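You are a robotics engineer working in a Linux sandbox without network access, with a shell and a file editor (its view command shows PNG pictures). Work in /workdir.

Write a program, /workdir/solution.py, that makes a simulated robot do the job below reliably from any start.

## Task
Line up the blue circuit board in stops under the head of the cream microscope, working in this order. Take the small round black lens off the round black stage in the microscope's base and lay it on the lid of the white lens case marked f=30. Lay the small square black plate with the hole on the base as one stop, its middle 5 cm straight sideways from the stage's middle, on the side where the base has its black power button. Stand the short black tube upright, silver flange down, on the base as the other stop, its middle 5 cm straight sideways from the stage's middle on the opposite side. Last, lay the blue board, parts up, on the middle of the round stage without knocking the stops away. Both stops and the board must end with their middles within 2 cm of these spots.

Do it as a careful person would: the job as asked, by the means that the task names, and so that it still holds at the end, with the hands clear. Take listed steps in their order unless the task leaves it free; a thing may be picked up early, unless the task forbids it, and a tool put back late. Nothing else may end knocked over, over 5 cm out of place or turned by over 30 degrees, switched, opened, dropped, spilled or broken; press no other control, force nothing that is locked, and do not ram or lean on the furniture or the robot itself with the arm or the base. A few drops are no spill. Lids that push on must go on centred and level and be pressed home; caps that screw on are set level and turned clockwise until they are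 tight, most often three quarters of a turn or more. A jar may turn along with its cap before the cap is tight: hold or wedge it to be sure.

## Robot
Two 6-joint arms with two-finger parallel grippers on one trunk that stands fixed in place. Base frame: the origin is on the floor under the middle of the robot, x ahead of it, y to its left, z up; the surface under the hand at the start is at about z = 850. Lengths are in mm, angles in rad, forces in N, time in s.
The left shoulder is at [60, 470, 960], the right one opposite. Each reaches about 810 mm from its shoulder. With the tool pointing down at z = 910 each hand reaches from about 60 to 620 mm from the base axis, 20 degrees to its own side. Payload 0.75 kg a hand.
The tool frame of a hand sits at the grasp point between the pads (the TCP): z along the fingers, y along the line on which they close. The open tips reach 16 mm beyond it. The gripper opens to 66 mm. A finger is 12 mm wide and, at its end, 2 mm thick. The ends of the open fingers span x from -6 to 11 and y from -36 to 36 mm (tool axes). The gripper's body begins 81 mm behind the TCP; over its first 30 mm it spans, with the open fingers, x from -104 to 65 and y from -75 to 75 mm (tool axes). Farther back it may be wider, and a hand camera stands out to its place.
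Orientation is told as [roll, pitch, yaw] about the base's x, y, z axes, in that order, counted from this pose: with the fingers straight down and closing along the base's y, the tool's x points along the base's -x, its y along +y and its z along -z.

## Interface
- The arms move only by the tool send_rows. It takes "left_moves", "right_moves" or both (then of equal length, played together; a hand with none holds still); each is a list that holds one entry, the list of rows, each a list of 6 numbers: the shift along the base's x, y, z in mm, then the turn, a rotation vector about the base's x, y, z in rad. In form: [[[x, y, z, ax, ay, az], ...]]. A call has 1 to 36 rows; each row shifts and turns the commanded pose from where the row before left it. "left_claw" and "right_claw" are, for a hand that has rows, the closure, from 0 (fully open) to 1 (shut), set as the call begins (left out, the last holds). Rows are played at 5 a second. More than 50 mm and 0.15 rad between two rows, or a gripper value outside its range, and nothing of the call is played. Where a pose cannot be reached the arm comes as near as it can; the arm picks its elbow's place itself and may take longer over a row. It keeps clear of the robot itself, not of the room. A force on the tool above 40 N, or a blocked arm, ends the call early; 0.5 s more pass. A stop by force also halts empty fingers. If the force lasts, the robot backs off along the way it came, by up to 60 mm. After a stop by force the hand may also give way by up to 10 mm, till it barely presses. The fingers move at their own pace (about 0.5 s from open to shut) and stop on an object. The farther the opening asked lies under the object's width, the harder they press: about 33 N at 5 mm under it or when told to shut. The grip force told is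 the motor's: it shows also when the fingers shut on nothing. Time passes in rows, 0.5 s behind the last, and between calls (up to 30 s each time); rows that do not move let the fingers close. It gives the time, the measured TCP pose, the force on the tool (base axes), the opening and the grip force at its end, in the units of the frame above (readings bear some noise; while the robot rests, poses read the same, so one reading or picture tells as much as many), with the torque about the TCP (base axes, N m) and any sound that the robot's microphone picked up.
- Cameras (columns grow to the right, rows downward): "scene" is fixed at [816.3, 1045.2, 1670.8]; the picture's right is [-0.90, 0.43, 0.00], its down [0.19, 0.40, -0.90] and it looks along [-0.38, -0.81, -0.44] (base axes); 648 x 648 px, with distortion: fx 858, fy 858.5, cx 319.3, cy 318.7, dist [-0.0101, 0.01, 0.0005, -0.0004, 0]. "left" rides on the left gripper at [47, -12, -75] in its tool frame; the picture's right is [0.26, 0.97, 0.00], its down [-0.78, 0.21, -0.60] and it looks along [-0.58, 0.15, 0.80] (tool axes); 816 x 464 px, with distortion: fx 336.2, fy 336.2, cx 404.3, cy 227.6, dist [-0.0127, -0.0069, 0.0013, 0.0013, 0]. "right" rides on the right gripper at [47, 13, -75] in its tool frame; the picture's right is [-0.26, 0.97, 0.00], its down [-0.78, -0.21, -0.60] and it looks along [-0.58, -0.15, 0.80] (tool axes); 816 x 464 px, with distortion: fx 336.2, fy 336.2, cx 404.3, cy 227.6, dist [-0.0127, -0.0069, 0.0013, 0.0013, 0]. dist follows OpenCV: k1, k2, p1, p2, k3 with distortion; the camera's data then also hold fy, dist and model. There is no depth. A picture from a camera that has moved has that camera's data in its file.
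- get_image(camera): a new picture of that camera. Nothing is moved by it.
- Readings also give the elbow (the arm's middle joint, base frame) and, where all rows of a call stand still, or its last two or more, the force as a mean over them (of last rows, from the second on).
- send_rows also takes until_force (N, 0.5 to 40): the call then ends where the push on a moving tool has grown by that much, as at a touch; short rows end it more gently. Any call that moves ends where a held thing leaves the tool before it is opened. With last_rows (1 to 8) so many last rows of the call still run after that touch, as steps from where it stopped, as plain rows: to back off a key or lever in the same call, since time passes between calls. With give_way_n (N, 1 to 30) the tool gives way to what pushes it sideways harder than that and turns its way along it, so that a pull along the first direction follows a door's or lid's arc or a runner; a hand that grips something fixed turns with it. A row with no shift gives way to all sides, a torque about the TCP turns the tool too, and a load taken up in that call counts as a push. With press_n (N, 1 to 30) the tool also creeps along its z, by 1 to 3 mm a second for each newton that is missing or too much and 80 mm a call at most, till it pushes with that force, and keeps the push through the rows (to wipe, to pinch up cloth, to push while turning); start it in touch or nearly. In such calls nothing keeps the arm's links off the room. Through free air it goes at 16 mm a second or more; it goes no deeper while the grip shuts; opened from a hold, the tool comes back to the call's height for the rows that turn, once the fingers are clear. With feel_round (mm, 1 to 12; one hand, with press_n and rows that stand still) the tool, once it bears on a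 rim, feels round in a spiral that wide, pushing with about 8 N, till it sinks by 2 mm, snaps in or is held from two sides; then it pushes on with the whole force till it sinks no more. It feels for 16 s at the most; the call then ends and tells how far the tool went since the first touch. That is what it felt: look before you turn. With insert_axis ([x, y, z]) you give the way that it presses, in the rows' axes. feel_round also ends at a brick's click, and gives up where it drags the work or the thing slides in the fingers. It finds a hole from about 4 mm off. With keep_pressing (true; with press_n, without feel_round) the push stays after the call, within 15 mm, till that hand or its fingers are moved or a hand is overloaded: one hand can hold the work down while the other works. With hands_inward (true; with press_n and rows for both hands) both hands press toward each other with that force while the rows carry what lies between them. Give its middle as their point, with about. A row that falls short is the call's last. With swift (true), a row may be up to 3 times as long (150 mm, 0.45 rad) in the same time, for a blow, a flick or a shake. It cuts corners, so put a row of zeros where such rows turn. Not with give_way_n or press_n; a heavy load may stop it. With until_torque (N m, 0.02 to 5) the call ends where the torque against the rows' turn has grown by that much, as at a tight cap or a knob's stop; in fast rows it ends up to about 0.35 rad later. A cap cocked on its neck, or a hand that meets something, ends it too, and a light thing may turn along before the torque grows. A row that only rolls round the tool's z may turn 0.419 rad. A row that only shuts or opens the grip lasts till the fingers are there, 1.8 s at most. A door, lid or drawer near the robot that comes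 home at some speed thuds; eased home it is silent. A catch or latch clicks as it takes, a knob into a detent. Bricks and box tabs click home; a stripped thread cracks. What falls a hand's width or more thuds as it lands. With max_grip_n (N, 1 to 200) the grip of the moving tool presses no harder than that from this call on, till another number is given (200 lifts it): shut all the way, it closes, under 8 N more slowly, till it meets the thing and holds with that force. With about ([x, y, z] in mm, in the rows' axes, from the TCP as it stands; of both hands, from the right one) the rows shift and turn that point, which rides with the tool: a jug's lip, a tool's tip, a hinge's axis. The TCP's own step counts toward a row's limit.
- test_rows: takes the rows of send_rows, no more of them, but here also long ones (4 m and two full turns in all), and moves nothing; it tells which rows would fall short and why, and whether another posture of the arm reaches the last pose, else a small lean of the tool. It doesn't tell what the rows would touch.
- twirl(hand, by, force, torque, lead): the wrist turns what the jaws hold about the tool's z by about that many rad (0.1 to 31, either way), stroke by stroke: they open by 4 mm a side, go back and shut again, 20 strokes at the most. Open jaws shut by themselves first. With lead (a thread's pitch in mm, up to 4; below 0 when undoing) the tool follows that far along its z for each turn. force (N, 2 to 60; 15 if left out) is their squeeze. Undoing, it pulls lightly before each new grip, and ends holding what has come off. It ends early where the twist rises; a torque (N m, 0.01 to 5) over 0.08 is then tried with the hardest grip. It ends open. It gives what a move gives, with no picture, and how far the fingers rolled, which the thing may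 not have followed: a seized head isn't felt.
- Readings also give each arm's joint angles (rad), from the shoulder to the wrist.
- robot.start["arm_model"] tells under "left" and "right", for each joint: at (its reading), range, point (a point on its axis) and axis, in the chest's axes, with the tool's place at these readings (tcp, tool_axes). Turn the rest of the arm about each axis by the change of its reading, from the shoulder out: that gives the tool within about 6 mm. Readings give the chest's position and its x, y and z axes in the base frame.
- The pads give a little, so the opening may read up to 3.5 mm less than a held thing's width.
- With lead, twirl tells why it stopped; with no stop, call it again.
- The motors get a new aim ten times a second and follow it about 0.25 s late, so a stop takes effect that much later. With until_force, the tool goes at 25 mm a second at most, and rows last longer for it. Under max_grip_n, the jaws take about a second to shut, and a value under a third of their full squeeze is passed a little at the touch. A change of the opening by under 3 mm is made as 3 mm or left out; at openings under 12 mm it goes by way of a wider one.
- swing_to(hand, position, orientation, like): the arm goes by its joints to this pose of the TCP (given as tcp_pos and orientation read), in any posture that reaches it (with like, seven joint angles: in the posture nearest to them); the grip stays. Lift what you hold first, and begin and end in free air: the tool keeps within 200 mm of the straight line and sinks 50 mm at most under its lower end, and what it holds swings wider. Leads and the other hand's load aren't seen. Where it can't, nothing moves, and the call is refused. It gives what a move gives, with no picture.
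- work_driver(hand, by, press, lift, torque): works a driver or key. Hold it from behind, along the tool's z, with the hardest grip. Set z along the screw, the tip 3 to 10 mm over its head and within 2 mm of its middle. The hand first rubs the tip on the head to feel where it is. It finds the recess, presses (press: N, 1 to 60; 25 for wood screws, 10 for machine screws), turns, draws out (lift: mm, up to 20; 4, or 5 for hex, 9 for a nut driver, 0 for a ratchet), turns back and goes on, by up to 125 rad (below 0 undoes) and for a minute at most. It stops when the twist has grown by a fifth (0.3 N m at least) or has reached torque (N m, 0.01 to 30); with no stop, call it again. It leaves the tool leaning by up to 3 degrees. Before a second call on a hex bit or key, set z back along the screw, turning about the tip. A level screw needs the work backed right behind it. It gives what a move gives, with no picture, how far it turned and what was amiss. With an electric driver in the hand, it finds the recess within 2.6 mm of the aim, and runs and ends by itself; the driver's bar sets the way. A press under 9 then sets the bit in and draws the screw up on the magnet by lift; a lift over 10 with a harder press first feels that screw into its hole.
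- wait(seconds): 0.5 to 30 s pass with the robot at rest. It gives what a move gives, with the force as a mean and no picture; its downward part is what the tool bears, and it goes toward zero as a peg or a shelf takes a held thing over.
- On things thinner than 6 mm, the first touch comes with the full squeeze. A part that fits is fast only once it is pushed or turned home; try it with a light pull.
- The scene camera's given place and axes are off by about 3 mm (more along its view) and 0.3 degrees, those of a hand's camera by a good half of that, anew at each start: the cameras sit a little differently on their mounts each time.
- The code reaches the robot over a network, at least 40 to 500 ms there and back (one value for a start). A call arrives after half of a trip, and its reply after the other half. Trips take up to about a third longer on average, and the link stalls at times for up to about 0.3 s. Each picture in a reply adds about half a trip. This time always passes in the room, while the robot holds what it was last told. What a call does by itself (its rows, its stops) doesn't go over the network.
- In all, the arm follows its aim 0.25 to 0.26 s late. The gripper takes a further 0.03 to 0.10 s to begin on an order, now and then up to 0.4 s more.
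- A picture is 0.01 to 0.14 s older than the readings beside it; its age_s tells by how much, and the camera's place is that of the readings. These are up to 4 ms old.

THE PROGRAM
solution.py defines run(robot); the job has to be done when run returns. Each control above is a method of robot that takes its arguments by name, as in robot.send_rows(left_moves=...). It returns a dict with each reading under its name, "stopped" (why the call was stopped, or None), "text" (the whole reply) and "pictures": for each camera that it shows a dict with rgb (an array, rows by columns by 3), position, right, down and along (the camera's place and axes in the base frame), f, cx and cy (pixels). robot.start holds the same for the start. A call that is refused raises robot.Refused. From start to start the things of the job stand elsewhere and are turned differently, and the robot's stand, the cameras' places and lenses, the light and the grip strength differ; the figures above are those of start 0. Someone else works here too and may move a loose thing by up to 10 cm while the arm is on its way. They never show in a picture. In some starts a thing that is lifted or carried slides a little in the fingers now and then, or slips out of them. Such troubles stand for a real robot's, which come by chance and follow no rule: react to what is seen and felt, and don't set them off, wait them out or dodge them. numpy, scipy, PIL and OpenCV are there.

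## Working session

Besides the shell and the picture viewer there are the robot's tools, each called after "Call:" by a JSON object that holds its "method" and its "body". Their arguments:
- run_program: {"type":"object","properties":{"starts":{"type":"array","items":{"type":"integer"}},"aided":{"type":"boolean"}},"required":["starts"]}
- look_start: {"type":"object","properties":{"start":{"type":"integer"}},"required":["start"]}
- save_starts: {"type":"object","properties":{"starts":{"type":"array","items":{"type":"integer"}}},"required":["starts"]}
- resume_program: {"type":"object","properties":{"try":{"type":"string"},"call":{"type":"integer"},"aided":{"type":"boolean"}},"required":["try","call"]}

Start 0 reads:
time: 0.0
left_tcp_pos: [300.4, 470.3, 1157.8]
left_orientation: [0.002, 0.007, -0.002]
left_contact_force: [-0.8, -0.1, 0.6]
left_moment: [-0.01, 0.03, 0.01]
left_grip_width: 65.9
left_gripper_force: 0.1
left_joint angles: [0.0, -0.337, 0.0, 1.587, -0.002, 1.899, -0.003]
left_elbow: [17.0, 469.9, 1263.0]
right_tcp_pos: [329.6, -377.7, 1162.6]
right_orientation: [-0.004, 0.007, 0.002]
right_contact_force: [-1.1, -0.1, -0.6]
right_moment: [-0.01, 0.02, 0.0]
right_grip_width: 65.9
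right_gripper_force: 0.1
right_joint angles: [0.332, -0.188, 0.0, 1.431, -0.002, 1.906, 0.328]
right_elbow: [62.0, -469.1, 1265.8]
chest position: [-0.1, 0.1, 960.0]
chest axes: [[1.0, 0.0, 0.0], [0.0, 1.0, 0.0], [0.0, 0.0, 1.0]]
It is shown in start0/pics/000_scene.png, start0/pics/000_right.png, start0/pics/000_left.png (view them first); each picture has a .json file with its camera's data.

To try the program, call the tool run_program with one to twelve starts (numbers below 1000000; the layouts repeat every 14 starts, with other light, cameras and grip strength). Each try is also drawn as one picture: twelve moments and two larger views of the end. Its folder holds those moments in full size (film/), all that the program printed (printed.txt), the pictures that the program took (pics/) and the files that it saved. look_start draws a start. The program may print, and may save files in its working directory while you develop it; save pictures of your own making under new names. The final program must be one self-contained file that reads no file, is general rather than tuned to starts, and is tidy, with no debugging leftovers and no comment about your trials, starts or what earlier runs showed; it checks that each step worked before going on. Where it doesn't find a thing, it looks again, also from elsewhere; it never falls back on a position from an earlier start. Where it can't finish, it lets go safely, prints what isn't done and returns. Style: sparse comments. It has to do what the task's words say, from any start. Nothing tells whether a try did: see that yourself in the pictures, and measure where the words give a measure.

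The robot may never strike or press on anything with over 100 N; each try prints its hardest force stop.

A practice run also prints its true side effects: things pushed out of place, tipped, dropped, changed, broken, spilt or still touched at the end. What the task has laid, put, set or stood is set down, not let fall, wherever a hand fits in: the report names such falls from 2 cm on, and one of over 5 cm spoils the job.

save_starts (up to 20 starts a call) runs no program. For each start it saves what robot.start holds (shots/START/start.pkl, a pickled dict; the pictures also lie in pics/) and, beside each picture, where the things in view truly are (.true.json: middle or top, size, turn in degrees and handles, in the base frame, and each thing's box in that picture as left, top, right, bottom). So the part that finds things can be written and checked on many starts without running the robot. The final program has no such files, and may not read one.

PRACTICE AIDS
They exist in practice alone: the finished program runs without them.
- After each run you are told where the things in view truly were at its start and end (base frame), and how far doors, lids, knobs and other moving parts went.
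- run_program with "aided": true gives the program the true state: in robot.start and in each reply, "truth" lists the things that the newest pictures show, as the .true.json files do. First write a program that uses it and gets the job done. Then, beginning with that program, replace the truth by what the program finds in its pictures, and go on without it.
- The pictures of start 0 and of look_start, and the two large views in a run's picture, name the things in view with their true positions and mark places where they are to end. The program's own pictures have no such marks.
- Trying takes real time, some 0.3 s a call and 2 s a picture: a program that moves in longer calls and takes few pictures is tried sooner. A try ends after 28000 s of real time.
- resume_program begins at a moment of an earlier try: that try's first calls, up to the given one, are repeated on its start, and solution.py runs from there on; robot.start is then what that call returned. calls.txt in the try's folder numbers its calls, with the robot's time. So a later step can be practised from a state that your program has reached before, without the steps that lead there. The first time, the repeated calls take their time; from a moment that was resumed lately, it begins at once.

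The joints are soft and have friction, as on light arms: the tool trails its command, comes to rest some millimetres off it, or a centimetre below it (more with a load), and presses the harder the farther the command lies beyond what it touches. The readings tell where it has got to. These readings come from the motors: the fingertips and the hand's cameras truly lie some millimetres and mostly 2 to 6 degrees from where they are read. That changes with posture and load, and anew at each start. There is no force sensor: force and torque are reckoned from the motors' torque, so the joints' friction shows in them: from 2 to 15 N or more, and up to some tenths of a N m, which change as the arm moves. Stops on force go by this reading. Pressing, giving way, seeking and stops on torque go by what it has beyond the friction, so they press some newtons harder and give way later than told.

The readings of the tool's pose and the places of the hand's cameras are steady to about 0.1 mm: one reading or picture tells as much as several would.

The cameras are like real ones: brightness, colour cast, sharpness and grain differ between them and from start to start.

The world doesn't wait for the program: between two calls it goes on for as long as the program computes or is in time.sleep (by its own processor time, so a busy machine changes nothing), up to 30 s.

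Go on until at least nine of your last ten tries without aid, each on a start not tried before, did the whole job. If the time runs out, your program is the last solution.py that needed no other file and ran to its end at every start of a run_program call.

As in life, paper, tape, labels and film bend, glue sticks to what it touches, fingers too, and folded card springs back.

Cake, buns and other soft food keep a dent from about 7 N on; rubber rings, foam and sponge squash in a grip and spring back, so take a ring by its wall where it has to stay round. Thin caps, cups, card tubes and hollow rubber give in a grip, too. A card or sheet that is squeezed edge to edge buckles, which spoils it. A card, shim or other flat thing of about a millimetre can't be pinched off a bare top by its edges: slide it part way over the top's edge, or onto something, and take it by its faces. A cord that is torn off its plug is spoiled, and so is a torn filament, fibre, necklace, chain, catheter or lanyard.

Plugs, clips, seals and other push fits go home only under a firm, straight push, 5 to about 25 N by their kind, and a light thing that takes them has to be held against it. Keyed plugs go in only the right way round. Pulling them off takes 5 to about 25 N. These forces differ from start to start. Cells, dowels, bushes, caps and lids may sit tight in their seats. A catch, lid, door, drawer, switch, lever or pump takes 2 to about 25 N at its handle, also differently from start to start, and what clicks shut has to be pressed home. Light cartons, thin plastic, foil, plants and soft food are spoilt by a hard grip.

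```bash
cd /workdir; ls -laR . | head -50; cat start0/pics/*.json; nproc; free -g; python3 -c "import cv2, numpy, scipy; print(cv2.__version__, numpy.__version__, scipy.__version__)"; pip list 2>/dev/null
```

```text
.:
total 16
drwxr-xr-x  4 agent agent 4096 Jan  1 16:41 .
drwxr-xr-x 22 root  root  4096 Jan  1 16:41 ..
drwxr-xr-x  2 agent agent 4096 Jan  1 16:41 pics
drwxr-xr-x  3 agent agent 4096 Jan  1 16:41 start0

./pics:
total 8
drwxr-xr-x 2 agent agent 4096 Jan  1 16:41 .
drwxr-xr-x 4 agent agent 4096 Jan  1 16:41 ..

./start0:
total 12
drwxr-xr-x 3 agent agent 4096 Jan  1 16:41 .
drwxr-xr-x 4 agent agent 4096 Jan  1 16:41 ..
drwxr-xr-x 2 agent agent 4096 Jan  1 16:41 pics

./start0/pics:
total 1596
drwxr-xr-x 2 agent agent   4096 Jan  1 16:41 .
drwxr-xr-x 3 agent agent   4096 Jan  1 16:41 ..
-rw-r--r-- 1 agent agent    273 Jan  1  1970 000_left.json
-rw-r--r-- 1 agent agent 493587 Jan  1  1970 000_left.png
-rw-r--r-- 1 agent agent    277 Jan  1  1970 000_right.json
-rw-r--r-- 1 agent agent 480591 Jan  1  1970 000_right.png
-rw-r--r-- 1 agent agent    273 Jan  1  1970 000_scene.json
-rw-r--r-- 1 agent agent 631730 Jan  1  1970 000_scene.png
{"position": [253.7, 457.5, 1233.9], "right": [-0.2539, 0.9673, 0.0027], "down": [0.7815, 0.2035, 0.5898], "along": [0.57, 0.1518, -0.8075], "f": 336.2, "cx": 404.3, "cy": 227.6, "fy": 336.2, "dist": [-0.0127, -0.0069, 0.0013, 0.0013, 0], "model": "radial", "age_s": 0.044}{"position": [282.7, -364.2, 1238.2], "right": [0.2554, 0.9669, -0.0062], "down": [0.7812, -0.2026, 0.5905], "along": [0.5696, -0.1556, -0.807], "f": 336.2, "cx": 404.3, "cy": 227.6, "fy": 336.2, "dist": [-0.0127, -0.0069, 0.0013, 0.0013, 0], "model": "radial", "age_s": 0.016}{"position": [816.3, 1045.2, 1670.8], "right": [-0.9037, 0.4282, 0.0], "down": [0.1896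, 0.4002, -0.8966], "along": [-0.384, -0.8102, -0.4428], "f": 858.0, "cx": 319.3, "cy": 318.7, "fy": 858.5, "dist": [-0.0101, 0.01, 0.0005, -0.0004, 0], "model": "radial", "age_s": 0.108}2
               total        used        free      shared  buff/cache   available
Mem:               3           0           3           0           0           3
Swap:              0           0           0
4.12.0 2.3.5 1.16.1
```

View /workdir/start0/pics/000_scene.png

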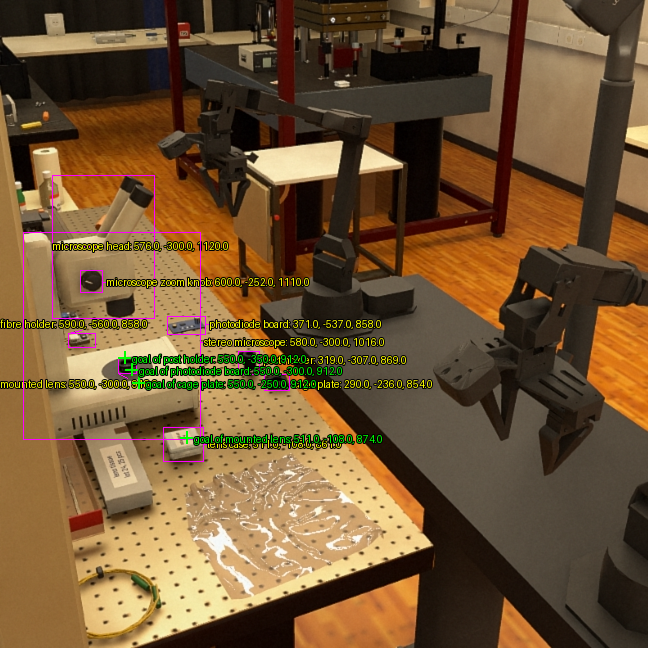

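View /workdir/start0/pics/000_right.png

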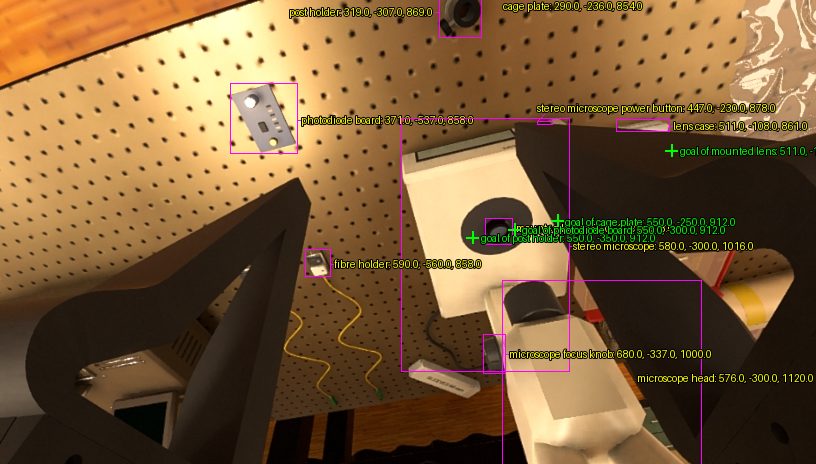

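View /workdir/start0/pics/000_left.png

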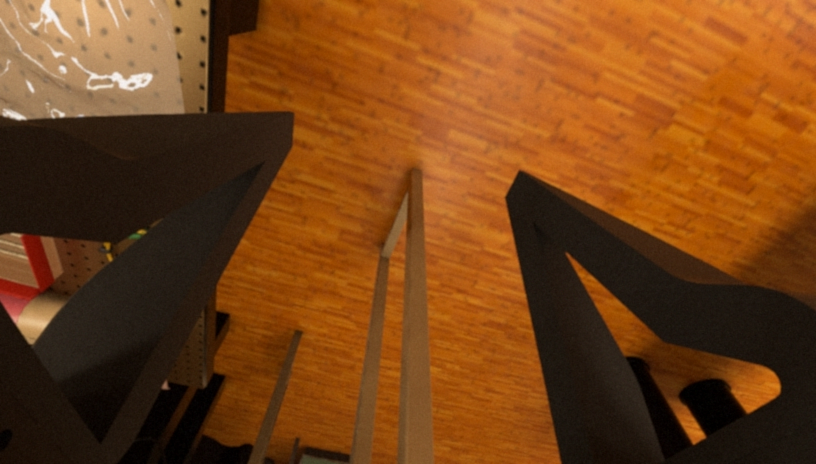

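Call:
{"method": "save_starts", "body": {"starts": [0,1,2,3,4,5,6,7,8,9,10,11,12,13,14,15,16,17,18,19]}}

```text
shots/0: start.pkl, pics/000_scene.true.json, pics/000_right.true.json, pics/000_left.true.json
shots/1: start.pkl, pics/000_scene.true.json, pics/000_right.true.json, pics/000_left.true.json
shots/2: start.pkl, pics/000_scene.true.json, pics/000_right.true.json, pics/000_left.true.json
shots/3: start.pkl, pics/000_scene.true.json, pics/000_right.true.json, pics/000_left.true.json
shots/4: start.pkl, pics/000_scene.true.json, pics/000_right.true.json, pics/000_left.true.json
shots/5: start.pkl, pics/000_scene.true.json, pics/000_right.true.json, pics/000_left.true.json
shots/6: start.pkl, pics/000_scene.true.json, pics/000_right.true.json, pics/000_left.true.json
shots/7: start.pkl, pics/000_scene.true.json, pics/000_right.true.json, pics/000_left.true.json
shots/8: start.pkl, pics/000_scene.true.json, pics/000_right.true.json, pics/000_left.true.json
shots/9: start.pkl, pics/000_scene.true.json, pics/000_right.true.json, pics/000_left.true.json
shots/10: start.pkl, pics/000_scene.true.json, pics/000_right.true.json, pics/000_left.true.json
shots/11: start.pkl, pics/000_scene.true.json, pics/000_right.true.json, pics/000_left.true.json
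shots/12: start.pkl, pics/000_scene.true.json, pics/000_right.true.json, pics/000_left.true.json
shots/13: start.pkl, pics/000_scene.true.json, pics/000_right.true.json, pics/000_left.true.json
shots/14: start.pkl, pics/000_scene.true.json, pics/000_right.true.json, pics/000_left.true.json
shots/15: start.pkl, pics/000_scene.true.json, pics/000_right.true.json, pics/000_left.true.json
shots/16: start.pkl, pics/000_scene.true.json, pics/000_right.true.json, pics/000_left.true.json
shots/17: start.pkl, pics/000_scene.true.json, pics/000_right.true.json, pics/000_left.true.json
shots/18: start.pkl, pics/000_scene.true.json, pics/000_right.true.json, pics/000_left.true.json
shots/19: start.pkl, pics/000_scene.true.json, pics/000_right.true.json, pics/000_left.true.json
```

```bash
cd /workdir; ls -R shots/0; cat shots/0/pics/000_scene.true.json; echo; cat shots/0/pics/000_right.true.json; python3 -c "
import pickle
d=pickle.load(open('shots/0/start.pkl','rb'))
for k,v in d.items():
    if k=='pictures':
        for c,p in v.items(): print(c,{a:(b if a!='rgb' else b.shape) for a,b in p.items()})
    else: print(k,':',v)
"
```

```text
shots/0:
pics
start.pkl

shots/0/pics:
000_left.json
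000_left.png
000_left.true.json
000_right.json
000_right.png
000_right.true.json
000_scene.json
000_scene.png
000_scene.true.json
{"time_s": 0.0, "things": [{"name": "mounted lens", "centre": [550.0, -300.0, 918.0], "size": [29.0, 29.0, 13.0], "yaw": -180.0, "tilt": 0, "foot_top_z": [912.0, 925.0], "box": [118, 358, 136, 373]}, {"name": "lens case", "centre": [511.0, -108.0, 861.0], "size": [55.0, 55.0, 21.0], "yaw": 86.0, "tilt": 0, "foot_top_z": [850.0, 871.0], "box": [163, 427, 203, 461]}, {"name": "cage plate", "centre": [290.0, -236.0, 854.0], "size": [40.0, 40.0, 9.0], "yaw": -12.0, "tilt": 0, "foot_top_z": [850.0, 859.0], "box": [264, 374, 289, 390]}, {"name": "microscope stage", "top": [550.0, -300.0, 912.0], "size": [100.0, 100.0], "yaw": -90.0}, {"name": "post holder", "centre": [319.0, -307.0, 869.0], "size": [40.0, 31.0, 38.0], "yaw": -65.0, "tilt": 0, "foot_top_z": [850.0, 888.0], "box": [238, 351, 259, 374]}, {"name": "photodiode board", "centre": [371.0, -537.0, 858.0], "size": [70.0, 45.0, 17.0], "yaw": -180.0, "tilt": 0, "foot_top_z": [850.0, 867.0], "box": [167, 316, 205, 334]}, {"name": "microscope head", "centre": [576.0, -300.0, 1120.0], "moves": "slides", "axis": [0.0, 0.0, 1.0], "now": 23.8, "shut_open": [0.0, 24.0], "box": [52, 175, 154, 318]}, {"name": "microscope zoom knob", "centre": [600.0, -252.0, 1110.0], "handles": [[600.0, -251.0, 1110.0]], "moves": "turns", "axis": [0.0, -1.0, 0.0], "pivot": [600.0, -262.0, 1110.0], "now": 0.0, "shut_open": [0.0, 120.0], "box": [80, 270, 102, 292]}, {"name": "stereo microscope power button", "centre": [447.0, -230.0, 878.0], "handles": [[444.0, -230.0, 878.0]], "moves": "slides", "axis": [1.0, 0.0, 0.0], "now": -0.0, "shut_open": [0.0, 2.0]}, {"name": "stereo microscope", "centre": [580.0, -300.0, 1016.0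], "size": [190.0, 260.0, 332.0], "yaw": -90.0, "tilt": 0, "foot_top_z": [850.0, 1182.0], "box": [23, 232, 200, 439]}, {"name": "microscope focus knob", "centre": [680.0, -337.0, 1000.0], "handles": [[680.0, -339.0, 1000.0]], "moves": "turns", "axis": [0.0, 1.0, 0.0], "pivot": [680.0, -328.0, 1000.0], "now": 297.3, "shut_open": [0.0, 300.0]}, {"name": "fibre holder", "centre": [590.0, -560.0, 858.0], "size": [40.0, 26.0, 16.0], "yaw": 180.0, "tilt": 0, "foot_top_z": [850.0, 866.0], "box": [68, 333, 95, 347]}]}
{"time_s": 0.0, "things": [{"name": "mounted lens", "centre": [550.0, -300.0, 918.0], "size": [29.0, 29.0, 13.0], "yaw": -180.0, "tilt": 0, "foot_top_z": [912.0, 925.0], "box": [485, 218, 512, 244]}, {"name": "lens case", "centre": [511.0, -108.0, 861.0], "size": [55.0, 55.0, 21.0], "yaw": 86.0, "tilt": 0, "foot_top_z": [850.0, 871.0], "box": [616, 119, 669, 131]}, {"name": "cage plate", "centre": [290.0, -236.0, 854.0], "size": [40.0, 40.0, 9.0], "yaw": -12.0, "tilt": 0, "foot_top_z": [850.0, 859.0], "box": [503, -23, 548, -16]}, {"name": "microscope stage", "top": [550.0, -300.0, 912.0], "size": [100.0, 100.0], "yaw": -90.0}, {"name": "post holder", "centre": [319.0, -307.0, 869.0], "size": [40.0, 31.0, 38.0], "yaw": -65.0, "tilt": 0, "foot_top_z": [850.0, 888.0], "box": [439, -10, 481, 37]}, {"name": "photodiode board", "centre": [371.0, -537.0, 858.0], "size": [70.0, 45.0, 17.0], "yaw": -180.0, "tilt": 0, "foot_top_z": [850.0, 867.0], "box": [230, 83, 297, 153]}, {"name": "microscope head", "centre": [576.0, -300.0, 1120.0], "moves": "slides", "axis": [0.0, 0.0, 1.0], "now": 23.8, "shut_open": [0.0, 24.0], "box": [502, 280, 701, 480]}, {"name": "microscope zoom knob", "centre": [600.0, -252.0, 1110.0], "handles": [[600.0, -251.0, 1110.0]], "moves": "turns", "axis":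 [0.0, -1.0, 0.0], "pivot": [600.0, -262.0, 1110.0], "now": 0.0, "shut_open": [0.0, 120.0]}, {"name": "stereo microscope power button", "centre": [447.0, -230.0, 878.0], "handles": [[444.0, -230.0, 878.0]], "moves": "slides", "axis": [1.0, 0.0, 0.0], "now": -0.0, "shut_open": [0.0, 2.0], "box": [537, 121, 552, 124]}, {"name": "stereo microscope", "centre": [580.0, -300.0, 1016.0], "size": [190.0, 260.0, 332.0], "yaw": -90.0, "tilt": 0, "foot_top_z": [850.0, 1182.0], "box": [401, 118, 569, 371]}, {"name": "microscope focus knob", "centre": [680.0, -337.0, 1000.0], "handles": [[680.0, -339.0, 1000.0]], "moves": "turns", "axis": [0.0, 1.0, 0.0], "pivot": [680.0, -328.0, 1000.0], "now": 297.3, "shut_open": [0.0, 300.0], "box": [483, 334, 505, 373]}, {"name": "fibre holder", "centre": [590.0, -560.0, 858.0], "size": [40.0, 26.0, 16.0], "yaw": 180.0, "tilt": 0, "foot_top_z": [850.0, 866.0], "box": [305, 249, 330, 276]}]}stopped : None
text : time: 0.0
left_tcp_pos: [300.4, 470.3, 1157.8]
left_orientation: [0.002, 0.007, -0.002]
left_contact_force: [-0.8, -0.1, 0.6]
left_moment: [-0.01, 0.03, 0.01]
left_grip_width: 65.9
left_gripper_force: 0.1
left_joint angles: [0.0, -0.337, 0.0, 1.587, -0.002, 1.899, -0.003]
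left_elbow: [17.0, 469.9, 1263.0]
right_tcp_pos: [329.6, -377.7, 1162.6]
right_orientation: [-0.004, 0.007, 0.002]
right_contact_force: [-1.1, -0.1, -0.6]
right_moment: [-0.01, 0.02, 0.0]
right_grip_width: 65.9
right_gripper_force: 0.1
right_joint angles: [0.332, -0.188, 0.0, 1.431, -0.002, 1.906, 0.328]
right_elbow: [62.0, -469.1, 1265.8]
chest position: [-0.1, 0.1, 960.0]
chest axes: [[1.0, 0.0, 0.0], [0.0, 1.0, 0.0], [0.0, 0.0, 1.0]]
time : 0.0
left_tcp_pos : [300.4, 470.3, 1157.8]
left_orientation : [0.002, 0.007, -0.002]
left_contact_force : [-0.8, -0.1, 0.6]
left_moment : [-0.01, 0.03, 0.01]
left_grip_width : 65.9
left_gripper_force : 0.1
left_joint angles : [0.0, -0.337, 0.0, 1.587, -0.002, 1.899, -0.003]
left_elbow : [17.0, 469.9, 1263.0]
right_tcp_pos : [329.6, -377.7, 1162.6]
right_orientation : [-0.004, 0.007, 0.002]
right_contact_force : [-1.1, -0.1, -0.6]
right_moment : [-0.01, 0.02, 0.0]
right_grip_width : 65.9
right_gripper_force : 0.1
right_joint angles : [0.332, -0.188, 0.0, 1.431, -0.002, 1.906, 0.328]
right_elbow : [62.0, -469.1, 1265.8]
chest position : [-0.1, 0.1, 960.0]
chest axes : [[1.0, 0.0, 0.0], [0.0, 1.0, 0.0], [0.0, 0.0, 1.0]]
scene {'position': array([ 816.3, 1045.2, 1670.8]), 'right': array([-0.9037,  0.4282,  0.    ]), 'down': array([ 0.1896,  0.4002, -0.8966]), 'along': array([-0.384 , -0.8102, -0.4428]), 'f': 858.0, 'cx': 319.3, 'cy': 318.7, 'fy': 858.5, 'dist': array([-0.0101,  0.01  ,  0.0005, -0.0004,  0.    ]), 'model': 'radial', 'age_s': 0.108, 'rgb': (648, 648, 3)}
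right {'position': array([ 282.7, -364.2, 1238.2]), 'right': array([ 0.2554,  0.9669, -0.0062]), 'down': array([ 0.7812, -0.2026,  0.5905]), 'along': array([ 0.5696, -0.1556, -0.807 ]), 'f': 336.2, 'cx': 404.3, 'cy': 227.6, 'fy': 336.2, 'dist': array([-0.0127, -0.0069,  0.0013,  0.0013,  0.    ]), 'model': 'radial', 'age_s': 0.016, 'rgb': (464, 816, 3)}
left {'position': array([ 253.7,  457.5, 1233.9]), 'right': array([-0.2539,  0.9673,  0.0027]), 'down': array([0.7815, 0.2035, 0.5898]), 'along': array([ 0.57  ,  0.1518, -0.8075]), 'f': 336.2, 'cx': 404.3, 'cy': 227.6, 'fy': 336.2, 'dist': array([-0.0127, -0.0069,  0.0013,  0.0013,  0.    ]), 'model': 'radial', 'age_s': 0.044, 'rgb': (464, 816, 3)}
arm_model : {'left': {'at': [-0.0007, -0.3365, 0.0, 1.58581, -0.00105, 1.89962, -0.00367], 'range': [[-3.05433, 3.05433], [-1.81514, 1.22173], [0.0, 0.0], [0.03491, 3.10669], [-3.05433, 3.05433], [-1.8326, 2.19911], [-3.05433, 3.05433]], 'point': [[60.0, 470.0, -48.0], [60.0, 470.0, 0.0], [60.0, 470.0, 0.0], [17.1, 470.0, 302.8], [206.9, 470.1, 366.0], [301.8, 470.2, 397.6], [301.0, 470.3, 292.9]], 'axis': [[0.0, 0.0, -1.0], [-0.0006, 1.0, 0.0], [0.0, 0.0, 0.0], [-0.0006, 1.0, 0.0], [-0.9488, -0.0006, -0.316], [-0.001, 1.0, 0.0011], [0.0073, -0.0011, 1.0]], 'slides': [False, False, False, False, False, False, False], 'tcp': [300.4, 470.4, 197.9], 'tool_axes': [[-1.0, 0.0019, 0.0065], [0.0019, 1.0, 0.001], [-0.0065, 0.0011, -1.0]]}, 'right': {'at': [0.33091, -0.1885, 0.0, 1.43187, -0.00105, 1.90625, 0.32865], 'range': [[-3.05433, 3.05433], [-1.81514, 1.22173], [0.0, 0.0], [0.03491, 3.10669], [-3.05433, 3.05433], [-1.8326, 2.19911], [-3.05433, 3.05433]], 'point': [[60.0, -470.0, -48.1], [60.0, -470.0, 0.0], [60.0, -470.0, 0.0], [62.2, -469.3, 305.8], [241.3, -407.7, 370.2], [330.8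, -377.0, 402.3], [330.1, -377.3, 297.6]], 'axis': [[0.0, 0.0, 1.0], [-0.3249, 0.9458, 0.0], [0.0, 0.0, 0.0], [-0.3249, 0.9458, 0.0], [0.8955, 0.3076, 0.3216], [-0.3246, 0.9459, -0.001], [-0.0073, -0.0035, -1.0]], 'slides': [False, False, False, False, False, False, False], 'tcp': [329.4, -377.7, 202.6], 'tool_axes': [[-1.0, -0.0011, 0.0065], [-0.0011, 1.0, -0.0035], [-0.0065, -0.0035, -1.0]]}}
```

```bash
cd /workdir; cat > tab.py <<'EOF'
import json,pickle,sys,glob,numpy as np
for s in map(int,sys.argv[1:]):
    T={}
    for c in ('scene','right','left'):
        for t in json.load(open(f'shots/{s}/pics/000_{c}.true.json'))['things']:
            T.setdefault(t['name'],t)
    d=pickle.load(open(f'shots/{s}/start.pkl','rb'))
    print('--',s,'L',d['left_tcp_pos'],'R',d['right_tcp_pos'],'scene',d['pictures']['scene']['position'],d['pictures']['scene']['along'],d['pictures']['scene']['f'], d['chest position'])
    for n,t in T.items():
        if 'knob' in n: continue
        print('   ',n,t.get('centre',t.get('top')),t.get('size'),t.get('yaw'),t.get('now',''))
EOF
python3 tab.py $(seq 0 15)
```

```text
-- 0 L [300.4, 470.3, 1157.8] R [329.6, -377.7, 1162.6] scene [ 816.3 1045.2 1670.8] [-0.384  -0.8102 -0.4428] 858.0 [-0.1, 0.1, 960.0]
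    mounted lens [550.0, -300.0, 918.0] [29.0, 29.0, 13.0] -180.0 
    lens case [511.0, -108.0, 861.0] [55.0, 55.0, 21.0] 86.0 
    cage plate [290.0, -236.0, 854.0] [40.0, 40.0, 9.0] -12.0 
    microscope stage [550.0, -300.0, 912.0] [100.0, 100.0] -90.0 
    post holder [319.0, -307.0, 869.0] [40.0, 31.0, 38.0] -65.0 
    photodiode board [371.0, -537.0, 858.0] [70.0, 45.0, 17.0] -180.0 
    microscope head [576.0, -300.0, 1120.0] None None 23.8
    stereo microscope power button [447.0, -230.0, 878.0] None None -0.0
    stereo microscope [580.0, -300.0, 1016.0] [190.0, 260.0, 332.0] -90.0 
    fibre holder [590.0, -560.0, 858.0] [40.0, 26.0, 16.0] 180.0 
-- 1 L [300.1, 469.9, 1158.0] R [285.1, -390.1, 1179.2] scene [-185.4 -737.9 2047.5] [ 0.4346  0.3815 -0.8159] 858.0 [0.2, -0.0, 959.9]
    mounted lens [600.0, -350.0, 918.0] [29.0, 29.0, 13.0] -180.0 
    lens case [394.0, -130.0, 861.0] [55.0, 55.0, 21.0] 36.0 
    cage plate [449.0, -302.0, 854.0] [40.0, 40.0, 9.0] 24.0 
    microscope stage [600.0, -350.0, 912.0] [100.0, 100.0] -90.0 
    post holder [520.0, -492.0, 869.0] [40.0, 31.0, 38.0] -173.0 
    photodiode board [428.0, -569.0, 858.0] [70.0, 45.0, 17.0] -180.0 
    microscope head [626.0, -350.0, 1120.0] None None 23.8
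    stereo microscope power button [497.0, -280.0, 878.0] None None -0.0
-- 2 L [396.5, 469.9, 1112.1] R [332.4, -436.1, 1117.5] scene [ -611.7 -1519.5  1975.3] [ 0.5147  0.6509 -0.558 ] 858.0 [0.1, 0.1, 960.2]
    mounted lens [500.0, -550.0, 918.0] [29.0, 29.0, 13.0] -180.0 
    lens case [423.0, -307.0, 861.0] [55.0, 55.0, 21.0] 154.0 
    cage plate [427.0, -408.0, 854.0] [40.0, 40.0, 9.0] 36.0 
    microscope stage [500.0, -550.0, 912.0] [100.0, 100.0] -90.0 
    post holder [301.0, -746.0, 869.0] [40.0, 31.0, 38.0] 148.0 
    photodiode board [278.0, -822.0, 858.0] [70.0, 45.0, 17.0] -180.0 
    microscope head [526.0, -550.0, 1120.0] None None 23.8
    stereo microscope power button [397.0, -480.0, 878.0] None None -0.0
    stereo microscope [530.0, -550.0, 1016.0] [190.0, 260.0, 332.0] -90.0 
    parts box [575.0, -340.0, 864.0] [200.0, 70.0, 28.0] -92.0 
    plastic wrapping film [397.0, -132.0, 853.0] None None 
    hand power meter power button [752.0, -385.0, 1191.0] None None -0.0
    cleaning swab [671.0, -310.0, 856.0] [150.0, 6.0, 6.0] -88.0 
-- 3 L [286.6, 47.2, 1076.4] R [276.7, -221.0, 1148.2] scene [  74.6 -906.6 1816.5] [ 0.2078  0.675  -0.708 ] 858.0 [0.0, -0.0, 960.1]
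    mounted lens [550.0, -100.0, 918.0] [29.0, 29.0, 13.0] 180.0 
    lens case [499.0, 66.0, 861.0] [55.0, 55.0, 21.0] 71.0 
    cage plate [349.0, 95.0, 854.0] [40.0, 40.0, 9.0] 147.0 
    microscope stage [550.0, -100.0, 912.0] [100.0, 100.0] -90.0 
    post holder [361.0, -83.0, 869.0] [40.0, 31.0, 38.0] -58.0 
    photodiode board [379.0, -359.0, 858.0] [70.0, 45.0, 17.0] 180.0 
    stereo microscope power button [447.0, -30.0, 878.0] None None -0.0
    microscope head [576.0, -100.0, 1120.0] None None 23.8
    stereo microscope [580.0, -100.0, 1016.0] [190.0, 260.0, 332.0] -90.0 
    plastic wrapping film [447.0, 318.0, 853.0] None None 
    parts box [625.0, 110.0, 864.0] [200.0, 70.0, 28.0] -92.0 
    fibre holder [590.0, -360.0, 858.0] [40.0, 26.0, 16.0] 180.0 
-- 4 L [392.5, 307.9, 1077.5] R [289.1, -26.0, 1075.6] scene [ 552.4 -443.3 1548.5] [-0.2769  0.6602 -0.6981] 688.9 [0.0, -0.1, 960.2]
    mounted lens [550.0, 100.0, 918.0] [29.0, 29.0, 13.0] -180.0 
    lens case [481.0, 334.0, 861.0] [55.0, 55.0, 21.0] -132.0 
    cage plate [359.0, 90.0, 854.0] [40.0, 40.0, 9.0] -142.0 
    microscope stage [550.0, 100.0, 912.0] [100.0, 100.0] -90.0 
    post holder [283.0, 122.0, 869.0] [40.0, 31.0, 38.0] 159.0 
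    photodiode board [450.0, -46.0, 858.0] [70.0, 45.0, 17.0] -180.0 
    stereo microscope power button [447.0, 170.0, 878.0] None None -0.0
    microscope head [576.0, 100.0, 1120.0] None None 23.8
    plastic wrapping film [447.0, 518.0, 853.0] None None 
    parts box [625.0, 310.0, 864.0] [200.0, 70.0, 28.0] -92.0 
    stereo microscope [580.0, 100.0, 1016.0] [190.0, 260.0, 332.0] -90.0 
    fibre holder [590.0, -160.0, 858.0] [40.0, 26.0, 16.0] 180.0 
    cleaning swab [721.0, 340.0, 856.0] [150.0, 6.0, 6.0] -88.0 
    swab tray [732.0, 340.0, 881.0] [210.0, 113.0, 62.0] -90.0 
-- 5 L [396.7, 469.5, 1121.3] R [296.1, -368.9, 1125.4] scene [ 424.6  755.5 1630.6] [-0.0327 -0.8428 -0.5373] 858.0 [-0.1, 0.0, 959.9]
    mounted lens [600.0, -250.0, 918.0] [29.0, 29.0, 13.0] -180.0 
    lens case [431.0, -37.0, 861.0] [55.0, 55.0, 21.0] -30.0 
    cage plate [442.0, -169.0, 854.0] [40.0, 40.0, 9.0] -86.0 
    microscope stage [600.0, -250.0, 912.0] [100.0, 100.0] -90.0 
    post holder [398.0, -302.0, 869.0] [40.0, 31.0, 38.0] 86.0 
    photodiode board [467.0, -549.0, 858.0] [70.0, 45.0, 17.0] -180.0 
    microscope head [626.0, -250.0, 1120.0] None None 23.8
    stereo microscope power button [497.0, -180.0, 878.0] None None -0.0
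    plastic wrapping film [497.0, 168.0, 853.0] None None 
    stereo microscope [630.0, -250.0, 1016.0] [190.0, 260.0, 332.0] -90.0 
-- 6 L [396.2, 470.1, 1036.7] R [272.4, -406.7, 1183.2] scene [-172.6 -964.6 1986.8] [ 0.4462  0.4949 -0.7456] 777.4 [0.2, 0.0, 960.0]
    mounted lens [700.0, -550.0, 918.0] [29.0, 29.0, 13.0] -180.0 
    lens case [531.0, -434.0, 861.0] [55.0, 55.0, 21.0] -107.0 
    cage plate [453.0, -372.0, 854.0] [40.0, 40.0, 9.0] 110.0 
    microscope stage [700.0, -550.0, 912.0] [100.0, 100.0] -90.0 
    post holder [462.0, -524.0, 869.0] [40.0, 31.0, 38.0] 113.0 
    photodiode board [463.0, -718.0, 858.0] [70.0, 45.0, 17.0] -180.0 
    stereo microscope power button [597.0, -480.0, 878.0] None None -0.0
-- 7 L [271.1, 103.3, 1076.9] R [275.7, -89.5, 1076.3] scene [ 529.8 -491.  1606.6] [-0.1951  0.6278 -0.7535] 733.4 [-0.0, 0.1, 960.0]
    mounted lens [550.0, 0.0, 918.0] [29.0, 29.0, 13.0] 180.0 
    lens case [298.0, 231.0, 861.0] [55.0, 55.0, 21.0] -90.0 
    cage plate [319.0, 14.0, 854.0] [40.0, 40.0, 9.0] -173.0 
    microscope stage [550.0, 0.0, 912.0] [100.0, 100.0] -90.0 
    post holder [304.0, -74.0, 869.0] [40.0, 31.0, 38.0] 65.0 
    photodiode board [496.0, -172.0, 858.0] [70.0, 45.0, 17.0] 180.0 
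    stereo microscope power button [447.0, 70.0, 878.0] None None -0.0
    microscope head [576.0, 0.0, 1120.0] None None 23.8
    stereo microscope [580.0, 0.0, 1016.0] [190.0, 260.0, 332.0] -90.0 
    plastic wrapping film [447.0, 418.0, 853.0] None None 
    parts box [625.0, 210.0, 864.0] [200.0, 70.0, 28.0] -92.0 
    fibre holder [590.0, -260.0, 858.0] [40.0, 26.0, 16.0] 180.0 
-- 8 L [300.7, 470.3, 1145.7] R [308.4, -467.3, 1148.8] scene [ 425.9  816.7 1541.9] [-0.0549 -0.9111 -0.4084] 858.0 [0.1, 0.1, 959.9]
    mounted lens [600.0, -450.0, 918.0] [29.0, 29.0, 13.0] -180.0 
    lens case [338.0, -219.0, 861.0] [55.0, 55.0, 21.0] 160.0 
    cage plate [371.0, -470.0, 854.0] [40.0, 40.0, 9.0] -82.0 
    microscope stage [600.0, -450.0, 912.0] [100.0, 100.0] -90.0 
    post holder [402.0, -536.0, 869.0] [40.0, 31.0, 38.0] -134.0 
    photodiode board [456.0, -705.0, 858.0] [70.0, 45.0, 17.0] -180.0 
    microscope head [626.0, -450.0, 1120.0] None None 23.8
    stereo microscope power button [497.0, -380.0, 878.0] None None -0.0
    stereo microscope [630.0, -450.0, 1016.0] [190.0, 260.0, 332.0] -90.0 
-- 9 L [268.5, 110.8, 1077.7] R [271.1, -102.7, 1077.6] scene [ 208.3  668.5 1412.7] [ 0.2133 -0.8295 -0.5162] 844.0 [0.2, -0.1, 960.0]
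    mounted lens [550.0, 0.0, 918.0] [29.0, 29.0, 13.0] 180.0 
    lens case [433.0, 187.0, 861.0] [55.0, 55.0, 21.0] 56.0 
    cage plate [328.0, 71.0, 854.0] [40.0, 40.0, 9.0] -78.0 
    microscope stage [550.0, 0.0, 912.0] [100.0, 100.0] -90.0 
    post holder [368.0, -171.0, 869.0] [40.0, 31.0, 38.0] 24.0 
    photodiode board [469.0, -169.0, 858.0] [70.0, 45.0, 17.0] 180.0 
    stereo microscope power button [447.0, 70.0, 878.0] None None -0.0
    microscope head [576.0, 0.0, 1120.0] None None 23.8
    stereo microscope [580.0, 0.0, 1016.0] [190.0, 260.0, 332.0] -90.0 
    plastic wrapping film [447.0, 418.0, 853.0] None None 
    fibre holder [590.0, -260.0, 858.0] [40.0, 26.0, 16.0] 180.0 
    parts box [625.0, 210.0, 864.0] [200.0, 70.0, 28.0] -92.0 
-- 10 L [341.9, 241.3, 1077.8] R [288.4, -30.0, 1075.4] scene [  776.7 -1130.4  1803.9] [-0.2221  0.8109 -0.5414] 858.0 [0.0, 0.1, 960.0]
    mounted lens [600.0, 150.0, 918.0] [29.0, 29.0, 13.0] 180.0 
    lens case [402.0, 347.0, 861.0] [55.0, 55.0, 21.0] -7.0 
    cage plate [455.0, 64.0, 854.0] [40.0, 40.0, 9.0] 49.0 
    microscope stage [600.0, 150.0, 912.0] [100.0, 100.0] -90.0 
    post holder [548.0, 16.0, 869.0] [40.0, 31.0, 38.0] -64.0 
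    photodiode board [559.0, -83.0, 858.0] [70.0, 45.0, 17.0] 180.0 
    stereo microscope power button [497.0, 220.0, 878.0] None None -0.0
    microscope head [626.0, 150.0, 1120.0] None None 23.8
    stereo microscope [630.0, 150.0, 1016.0] [190.0, 260.0, 332.0] -90.0 
    parts box [675.0, 360.0, 864.0] [200.0, 70.0, 28.0] -92.0 
    fibre holder [640.0, -110.0, 858.0] [40.0, 26.0, 16.0] 180.0 
    plastic wrapping film [497.0, 568.0, 853.0] None None 
-- 11 L [282.6, 65.1, 1076.0] R [299.1, -189.5, 1138.1] scene [ 287.1 -711.6 1397.9] [ 0.1184  0.8517 -0.5105] 842.8 [-0.0, -0.1, 960.0]
    mounted lens [500.0, -50.0, 918.0] [29.0, 29.0, 13.0] -180.0 
    lens case [274.0, 87.0, 861.0] [55.0, 55.0, 21.0] 150.0 
    cage plate [323.0, -32.0, 854.0] [40.0, 40.0, 9.0] -14.0 
    microscope stage [500.0, -50.0, 912.0] [100.0, 100.0] -90.0 
    post holder [255.0, -6.0, 869.0] [40.0, 31.0, 38.0] 85.0 
    photodiode board [316.0, -193.0, 858.0] [70.0, 45.0, 17.0] -180.0 
    stereo microscope power button [397.0, 20.0, 878.0] None None -0.0
    microscope head [526.0, -50.0, 1120.0] None None 23.8
    stereo microscope [530.0, -50.0, 1016.0] [190.0, 260.0, 332.0] -90.0 
    parts box [575.0, 160.0, 864.0] [200.0, 70.0, 28.0] -92.0 
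    fibre holder [540.0, -310.0, 858.0] [40.0, 26.0, 16.0] 180.0 
    plastic wrapping film [397.0, 368.0, 853.0] None None 
    cleaning swab [649.0, 190.0, 856.0] [150.0, 6.0, 6.0] -91.0 
-- 12 L [298.7, 364.6, 1149.5] R [396.2, -469.9, 1036.4] scene [ 241.  1088.9 1671.1] [ 0.1752 -0.6679 -0.7234] 560.3 [0.1, -0.1, 959.9]
    mounted lens [550.0, 600.0, 918.0] [29.0, 29.0, 13.0] -180.0 
    lens case [349.0, 798.0, 861.0] [55.0, 55.0, 21.0] -92.0 
    cage plate [422.0, 769.0, 854.0] [40.0, 40.0, 9.0] -51.0 
    microscope stage [550.0, 600.0, 912.0] [100.0, 100.0] -90.0 
    post holder [351.0, 476.0, 869.0] [40.0, 31.0, 38.0] -164.0 
    photodiode board [337.0, 400.0, 858.0] [70.0, 45.0, 17.0] -180.0 
    hex driver [369.0, -362.0, 861.0] [165.0, 21.0, 21.0] -120.0 
    fusion splicer heat button [563.0, -200.0, 958.0] None None -0.0
    microscope head [576.0, 600.0, 1120.0] None None 23.8
    fusion splicer splice button [563.0, -155.0, 958.0] None None -0.0
    fibre holder [590.0, 340.0, 858.0] [40.0, 26.0, 16.0] 180.0 
    stereo microscope power button [447.0, 670.0, 878.0] None None -0.0
    sleeve oven lid [693.0, -155.0, 971.0] None None -0.0
    fusion splicer power button [563.0, 60.0, 958.0] None None -0.0
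-- 13 L [260.7, 373.6, 1200.0] R [395.9, -470.8, 1036.9] scene [ 614.4 -785.5 1570.4] [-0.1425  0.7861 -0.6014] 696.9 [-0.2, 0.2, 960.1]
    mounted lens [700.0, 350.0, 918.0] [29.0, 29.0, 13.0] -180.0 
    lens case [536.0, 485.0, 861.0] [55.0, 55.0, 21.0] 152.0 
    cage plate [480.0, 407.0, 854.0] [40.0, 40.0, 9.0] 141.0 
    microscope stage [700.0, 350.0, 912.0] [100.0, 100.0] -90.0 
    post holder [461.0, 180.0, 869.0] [40.0, 31.0, 38.0] 165.0 
    photodiode board [632.0, 142.0, 858.0] [70.0, 45.0, 17.0] -180.0 
    hex driver [519.0, -612.0, 861.0] [165.0, 21.0, 21.0] -120.0 
    fusion splicer heat button [713.0, -450.0, 958.0] None None -0.0
    fusion splicer splice button [713.0, -405.0, 958.0] None None -0.0
    sleeved splice [710.0, -570.0, 853.0] [60.0, 6.0, 6.0] -105.0 
    splicer wind cover [753.0, -320.0, 986.0] None None -0.0
    fusion splicer power button [713.0, -190.0, 958.0] None None -0.0
    fusion splicer [785.0, -320.0, 947.0] [336.0, 226.0, 195.0] -90.0 
-- 14 L [397.4, 470.1, 1139.8] R [277.2, -371.8, 1143.1] scene [ 787.2  729.2 2046.7] [-0.3118 -0.5665 -0.7628] 858.0 [0.0, -0.2, 960.1]
    mounted lens [550.0, -300.0, 918.0] [29.0, 29.0, 13.0] -180.0 
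    lens case [511.0, -108.0, 861.0] [55.0, 55.0, 21.0] 86.0 
    cage plate [290.0, -236.0, 854.0] [40.0, 40.0, 9.0] -12.0 
    microscope stage [550.0, -300.0, 912.0] [100.0, 100.0] -90.0 
    post holder [319.0, -307.0, 869.0] [40.0, 31.0, 38.0] -65.0 
    photodiode board [371.0, -537.0, 858.0] [70.0, 45.0, 17.0] -180.0 
    microscope head [576.0, -300.0, 1120.0] None None 23.8
    stereo microscope [580.0, -300.0, 1016.0] [190.0, 260.0, 332.0] -90.0 
-- 15 L [396.1, 469.9, 1103.8] R [344.2, -470.8, 1109.2] scene [ 507.4  735.1 1649.8] [-0.119  -0.8411 -0.5276] 858.0 [-0.0, 0.1, 960.0]
    mounted lens [600.0, -350.0, 918.0] [29.0, 29.0, 13.0] -180.0 
    lens case [394.0, -130.0, 861.0] [55.0, 55.0, 21.0] 36.0 
    cage plate [449.0, -302.0, 854.0] [40.0, 40.0, 9.0] 24.0 
    microscope stage [600.0, -350.0, 912.0] [100.0, 100.0] -90.0 
    post holder [520.0, -492.0, 869.0] [40.0, 31.0, 38.0] -173.0 
    photodiode board [428.0, -569.0, 858.0] [70.0, 45.0, 17.0] -180.0 
    microscope head [626.0, -350.0, 1120.0] None None 23.8
    stereo microscope power button [497.0, -280.0, 878.0] None None -0.0
    stereo microscope [630.0, -350.0, 1016.0] [190.0, 260.0, 332.0] -90.0 
    fibre holder [640.0, -610.0, 858.0] [40.0, 26.0, 16.0] 180.0 
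```

```bash
cd /workdir; mkdir -p v; cat > mont.py <<'EOF'
import sys,cv2,numpy as np
def mont(ims,cols,scale=1.0):
    ims=[cv2.resize(i,None,fx=scale,fy=scale,interpolation=cv2.INTER_AREA if scale<1 else cv2.INTER_CUBIC) for i in ims]
    h=max(i.shape[0] for i in ims);w=max(i.shape[1] for i in ims)
    rows=(len(ims)+cols-1)//cols
    out=np.zeros((rows*h,cols*w,3),np.uint8)
    for k,i in enumerate(ims):
        out[(k//cols)*h:(k//cols)*h+i.shape[0],(k%cols)*w:(k%cols)*w+i.shape[1]]=i
    return out
if __name__=='__main__':
    out,cols,scale=sys.argv[1],int(sys.argv[2]),float(sys.argv[3])
    ims=[]
    for f in sys.argv[4:]:
        i=cv2.imread(f); cv2.putText(i,f[-28:],(5,15),0,0.5,(0,255,0),1); ims.append(i)
    cv2.imwrite(out,mont(ims,cols,scale))
EOF
python3 mont.py v/a.png 3 1.0 shots/{0,1,2,3,4,5}/pics/000_scene.png;python3 mont.py v/b.png 2 1.0 shots/{0,1,2,3,4,5}/pics/000_right.png
```

```text
(no output)
```

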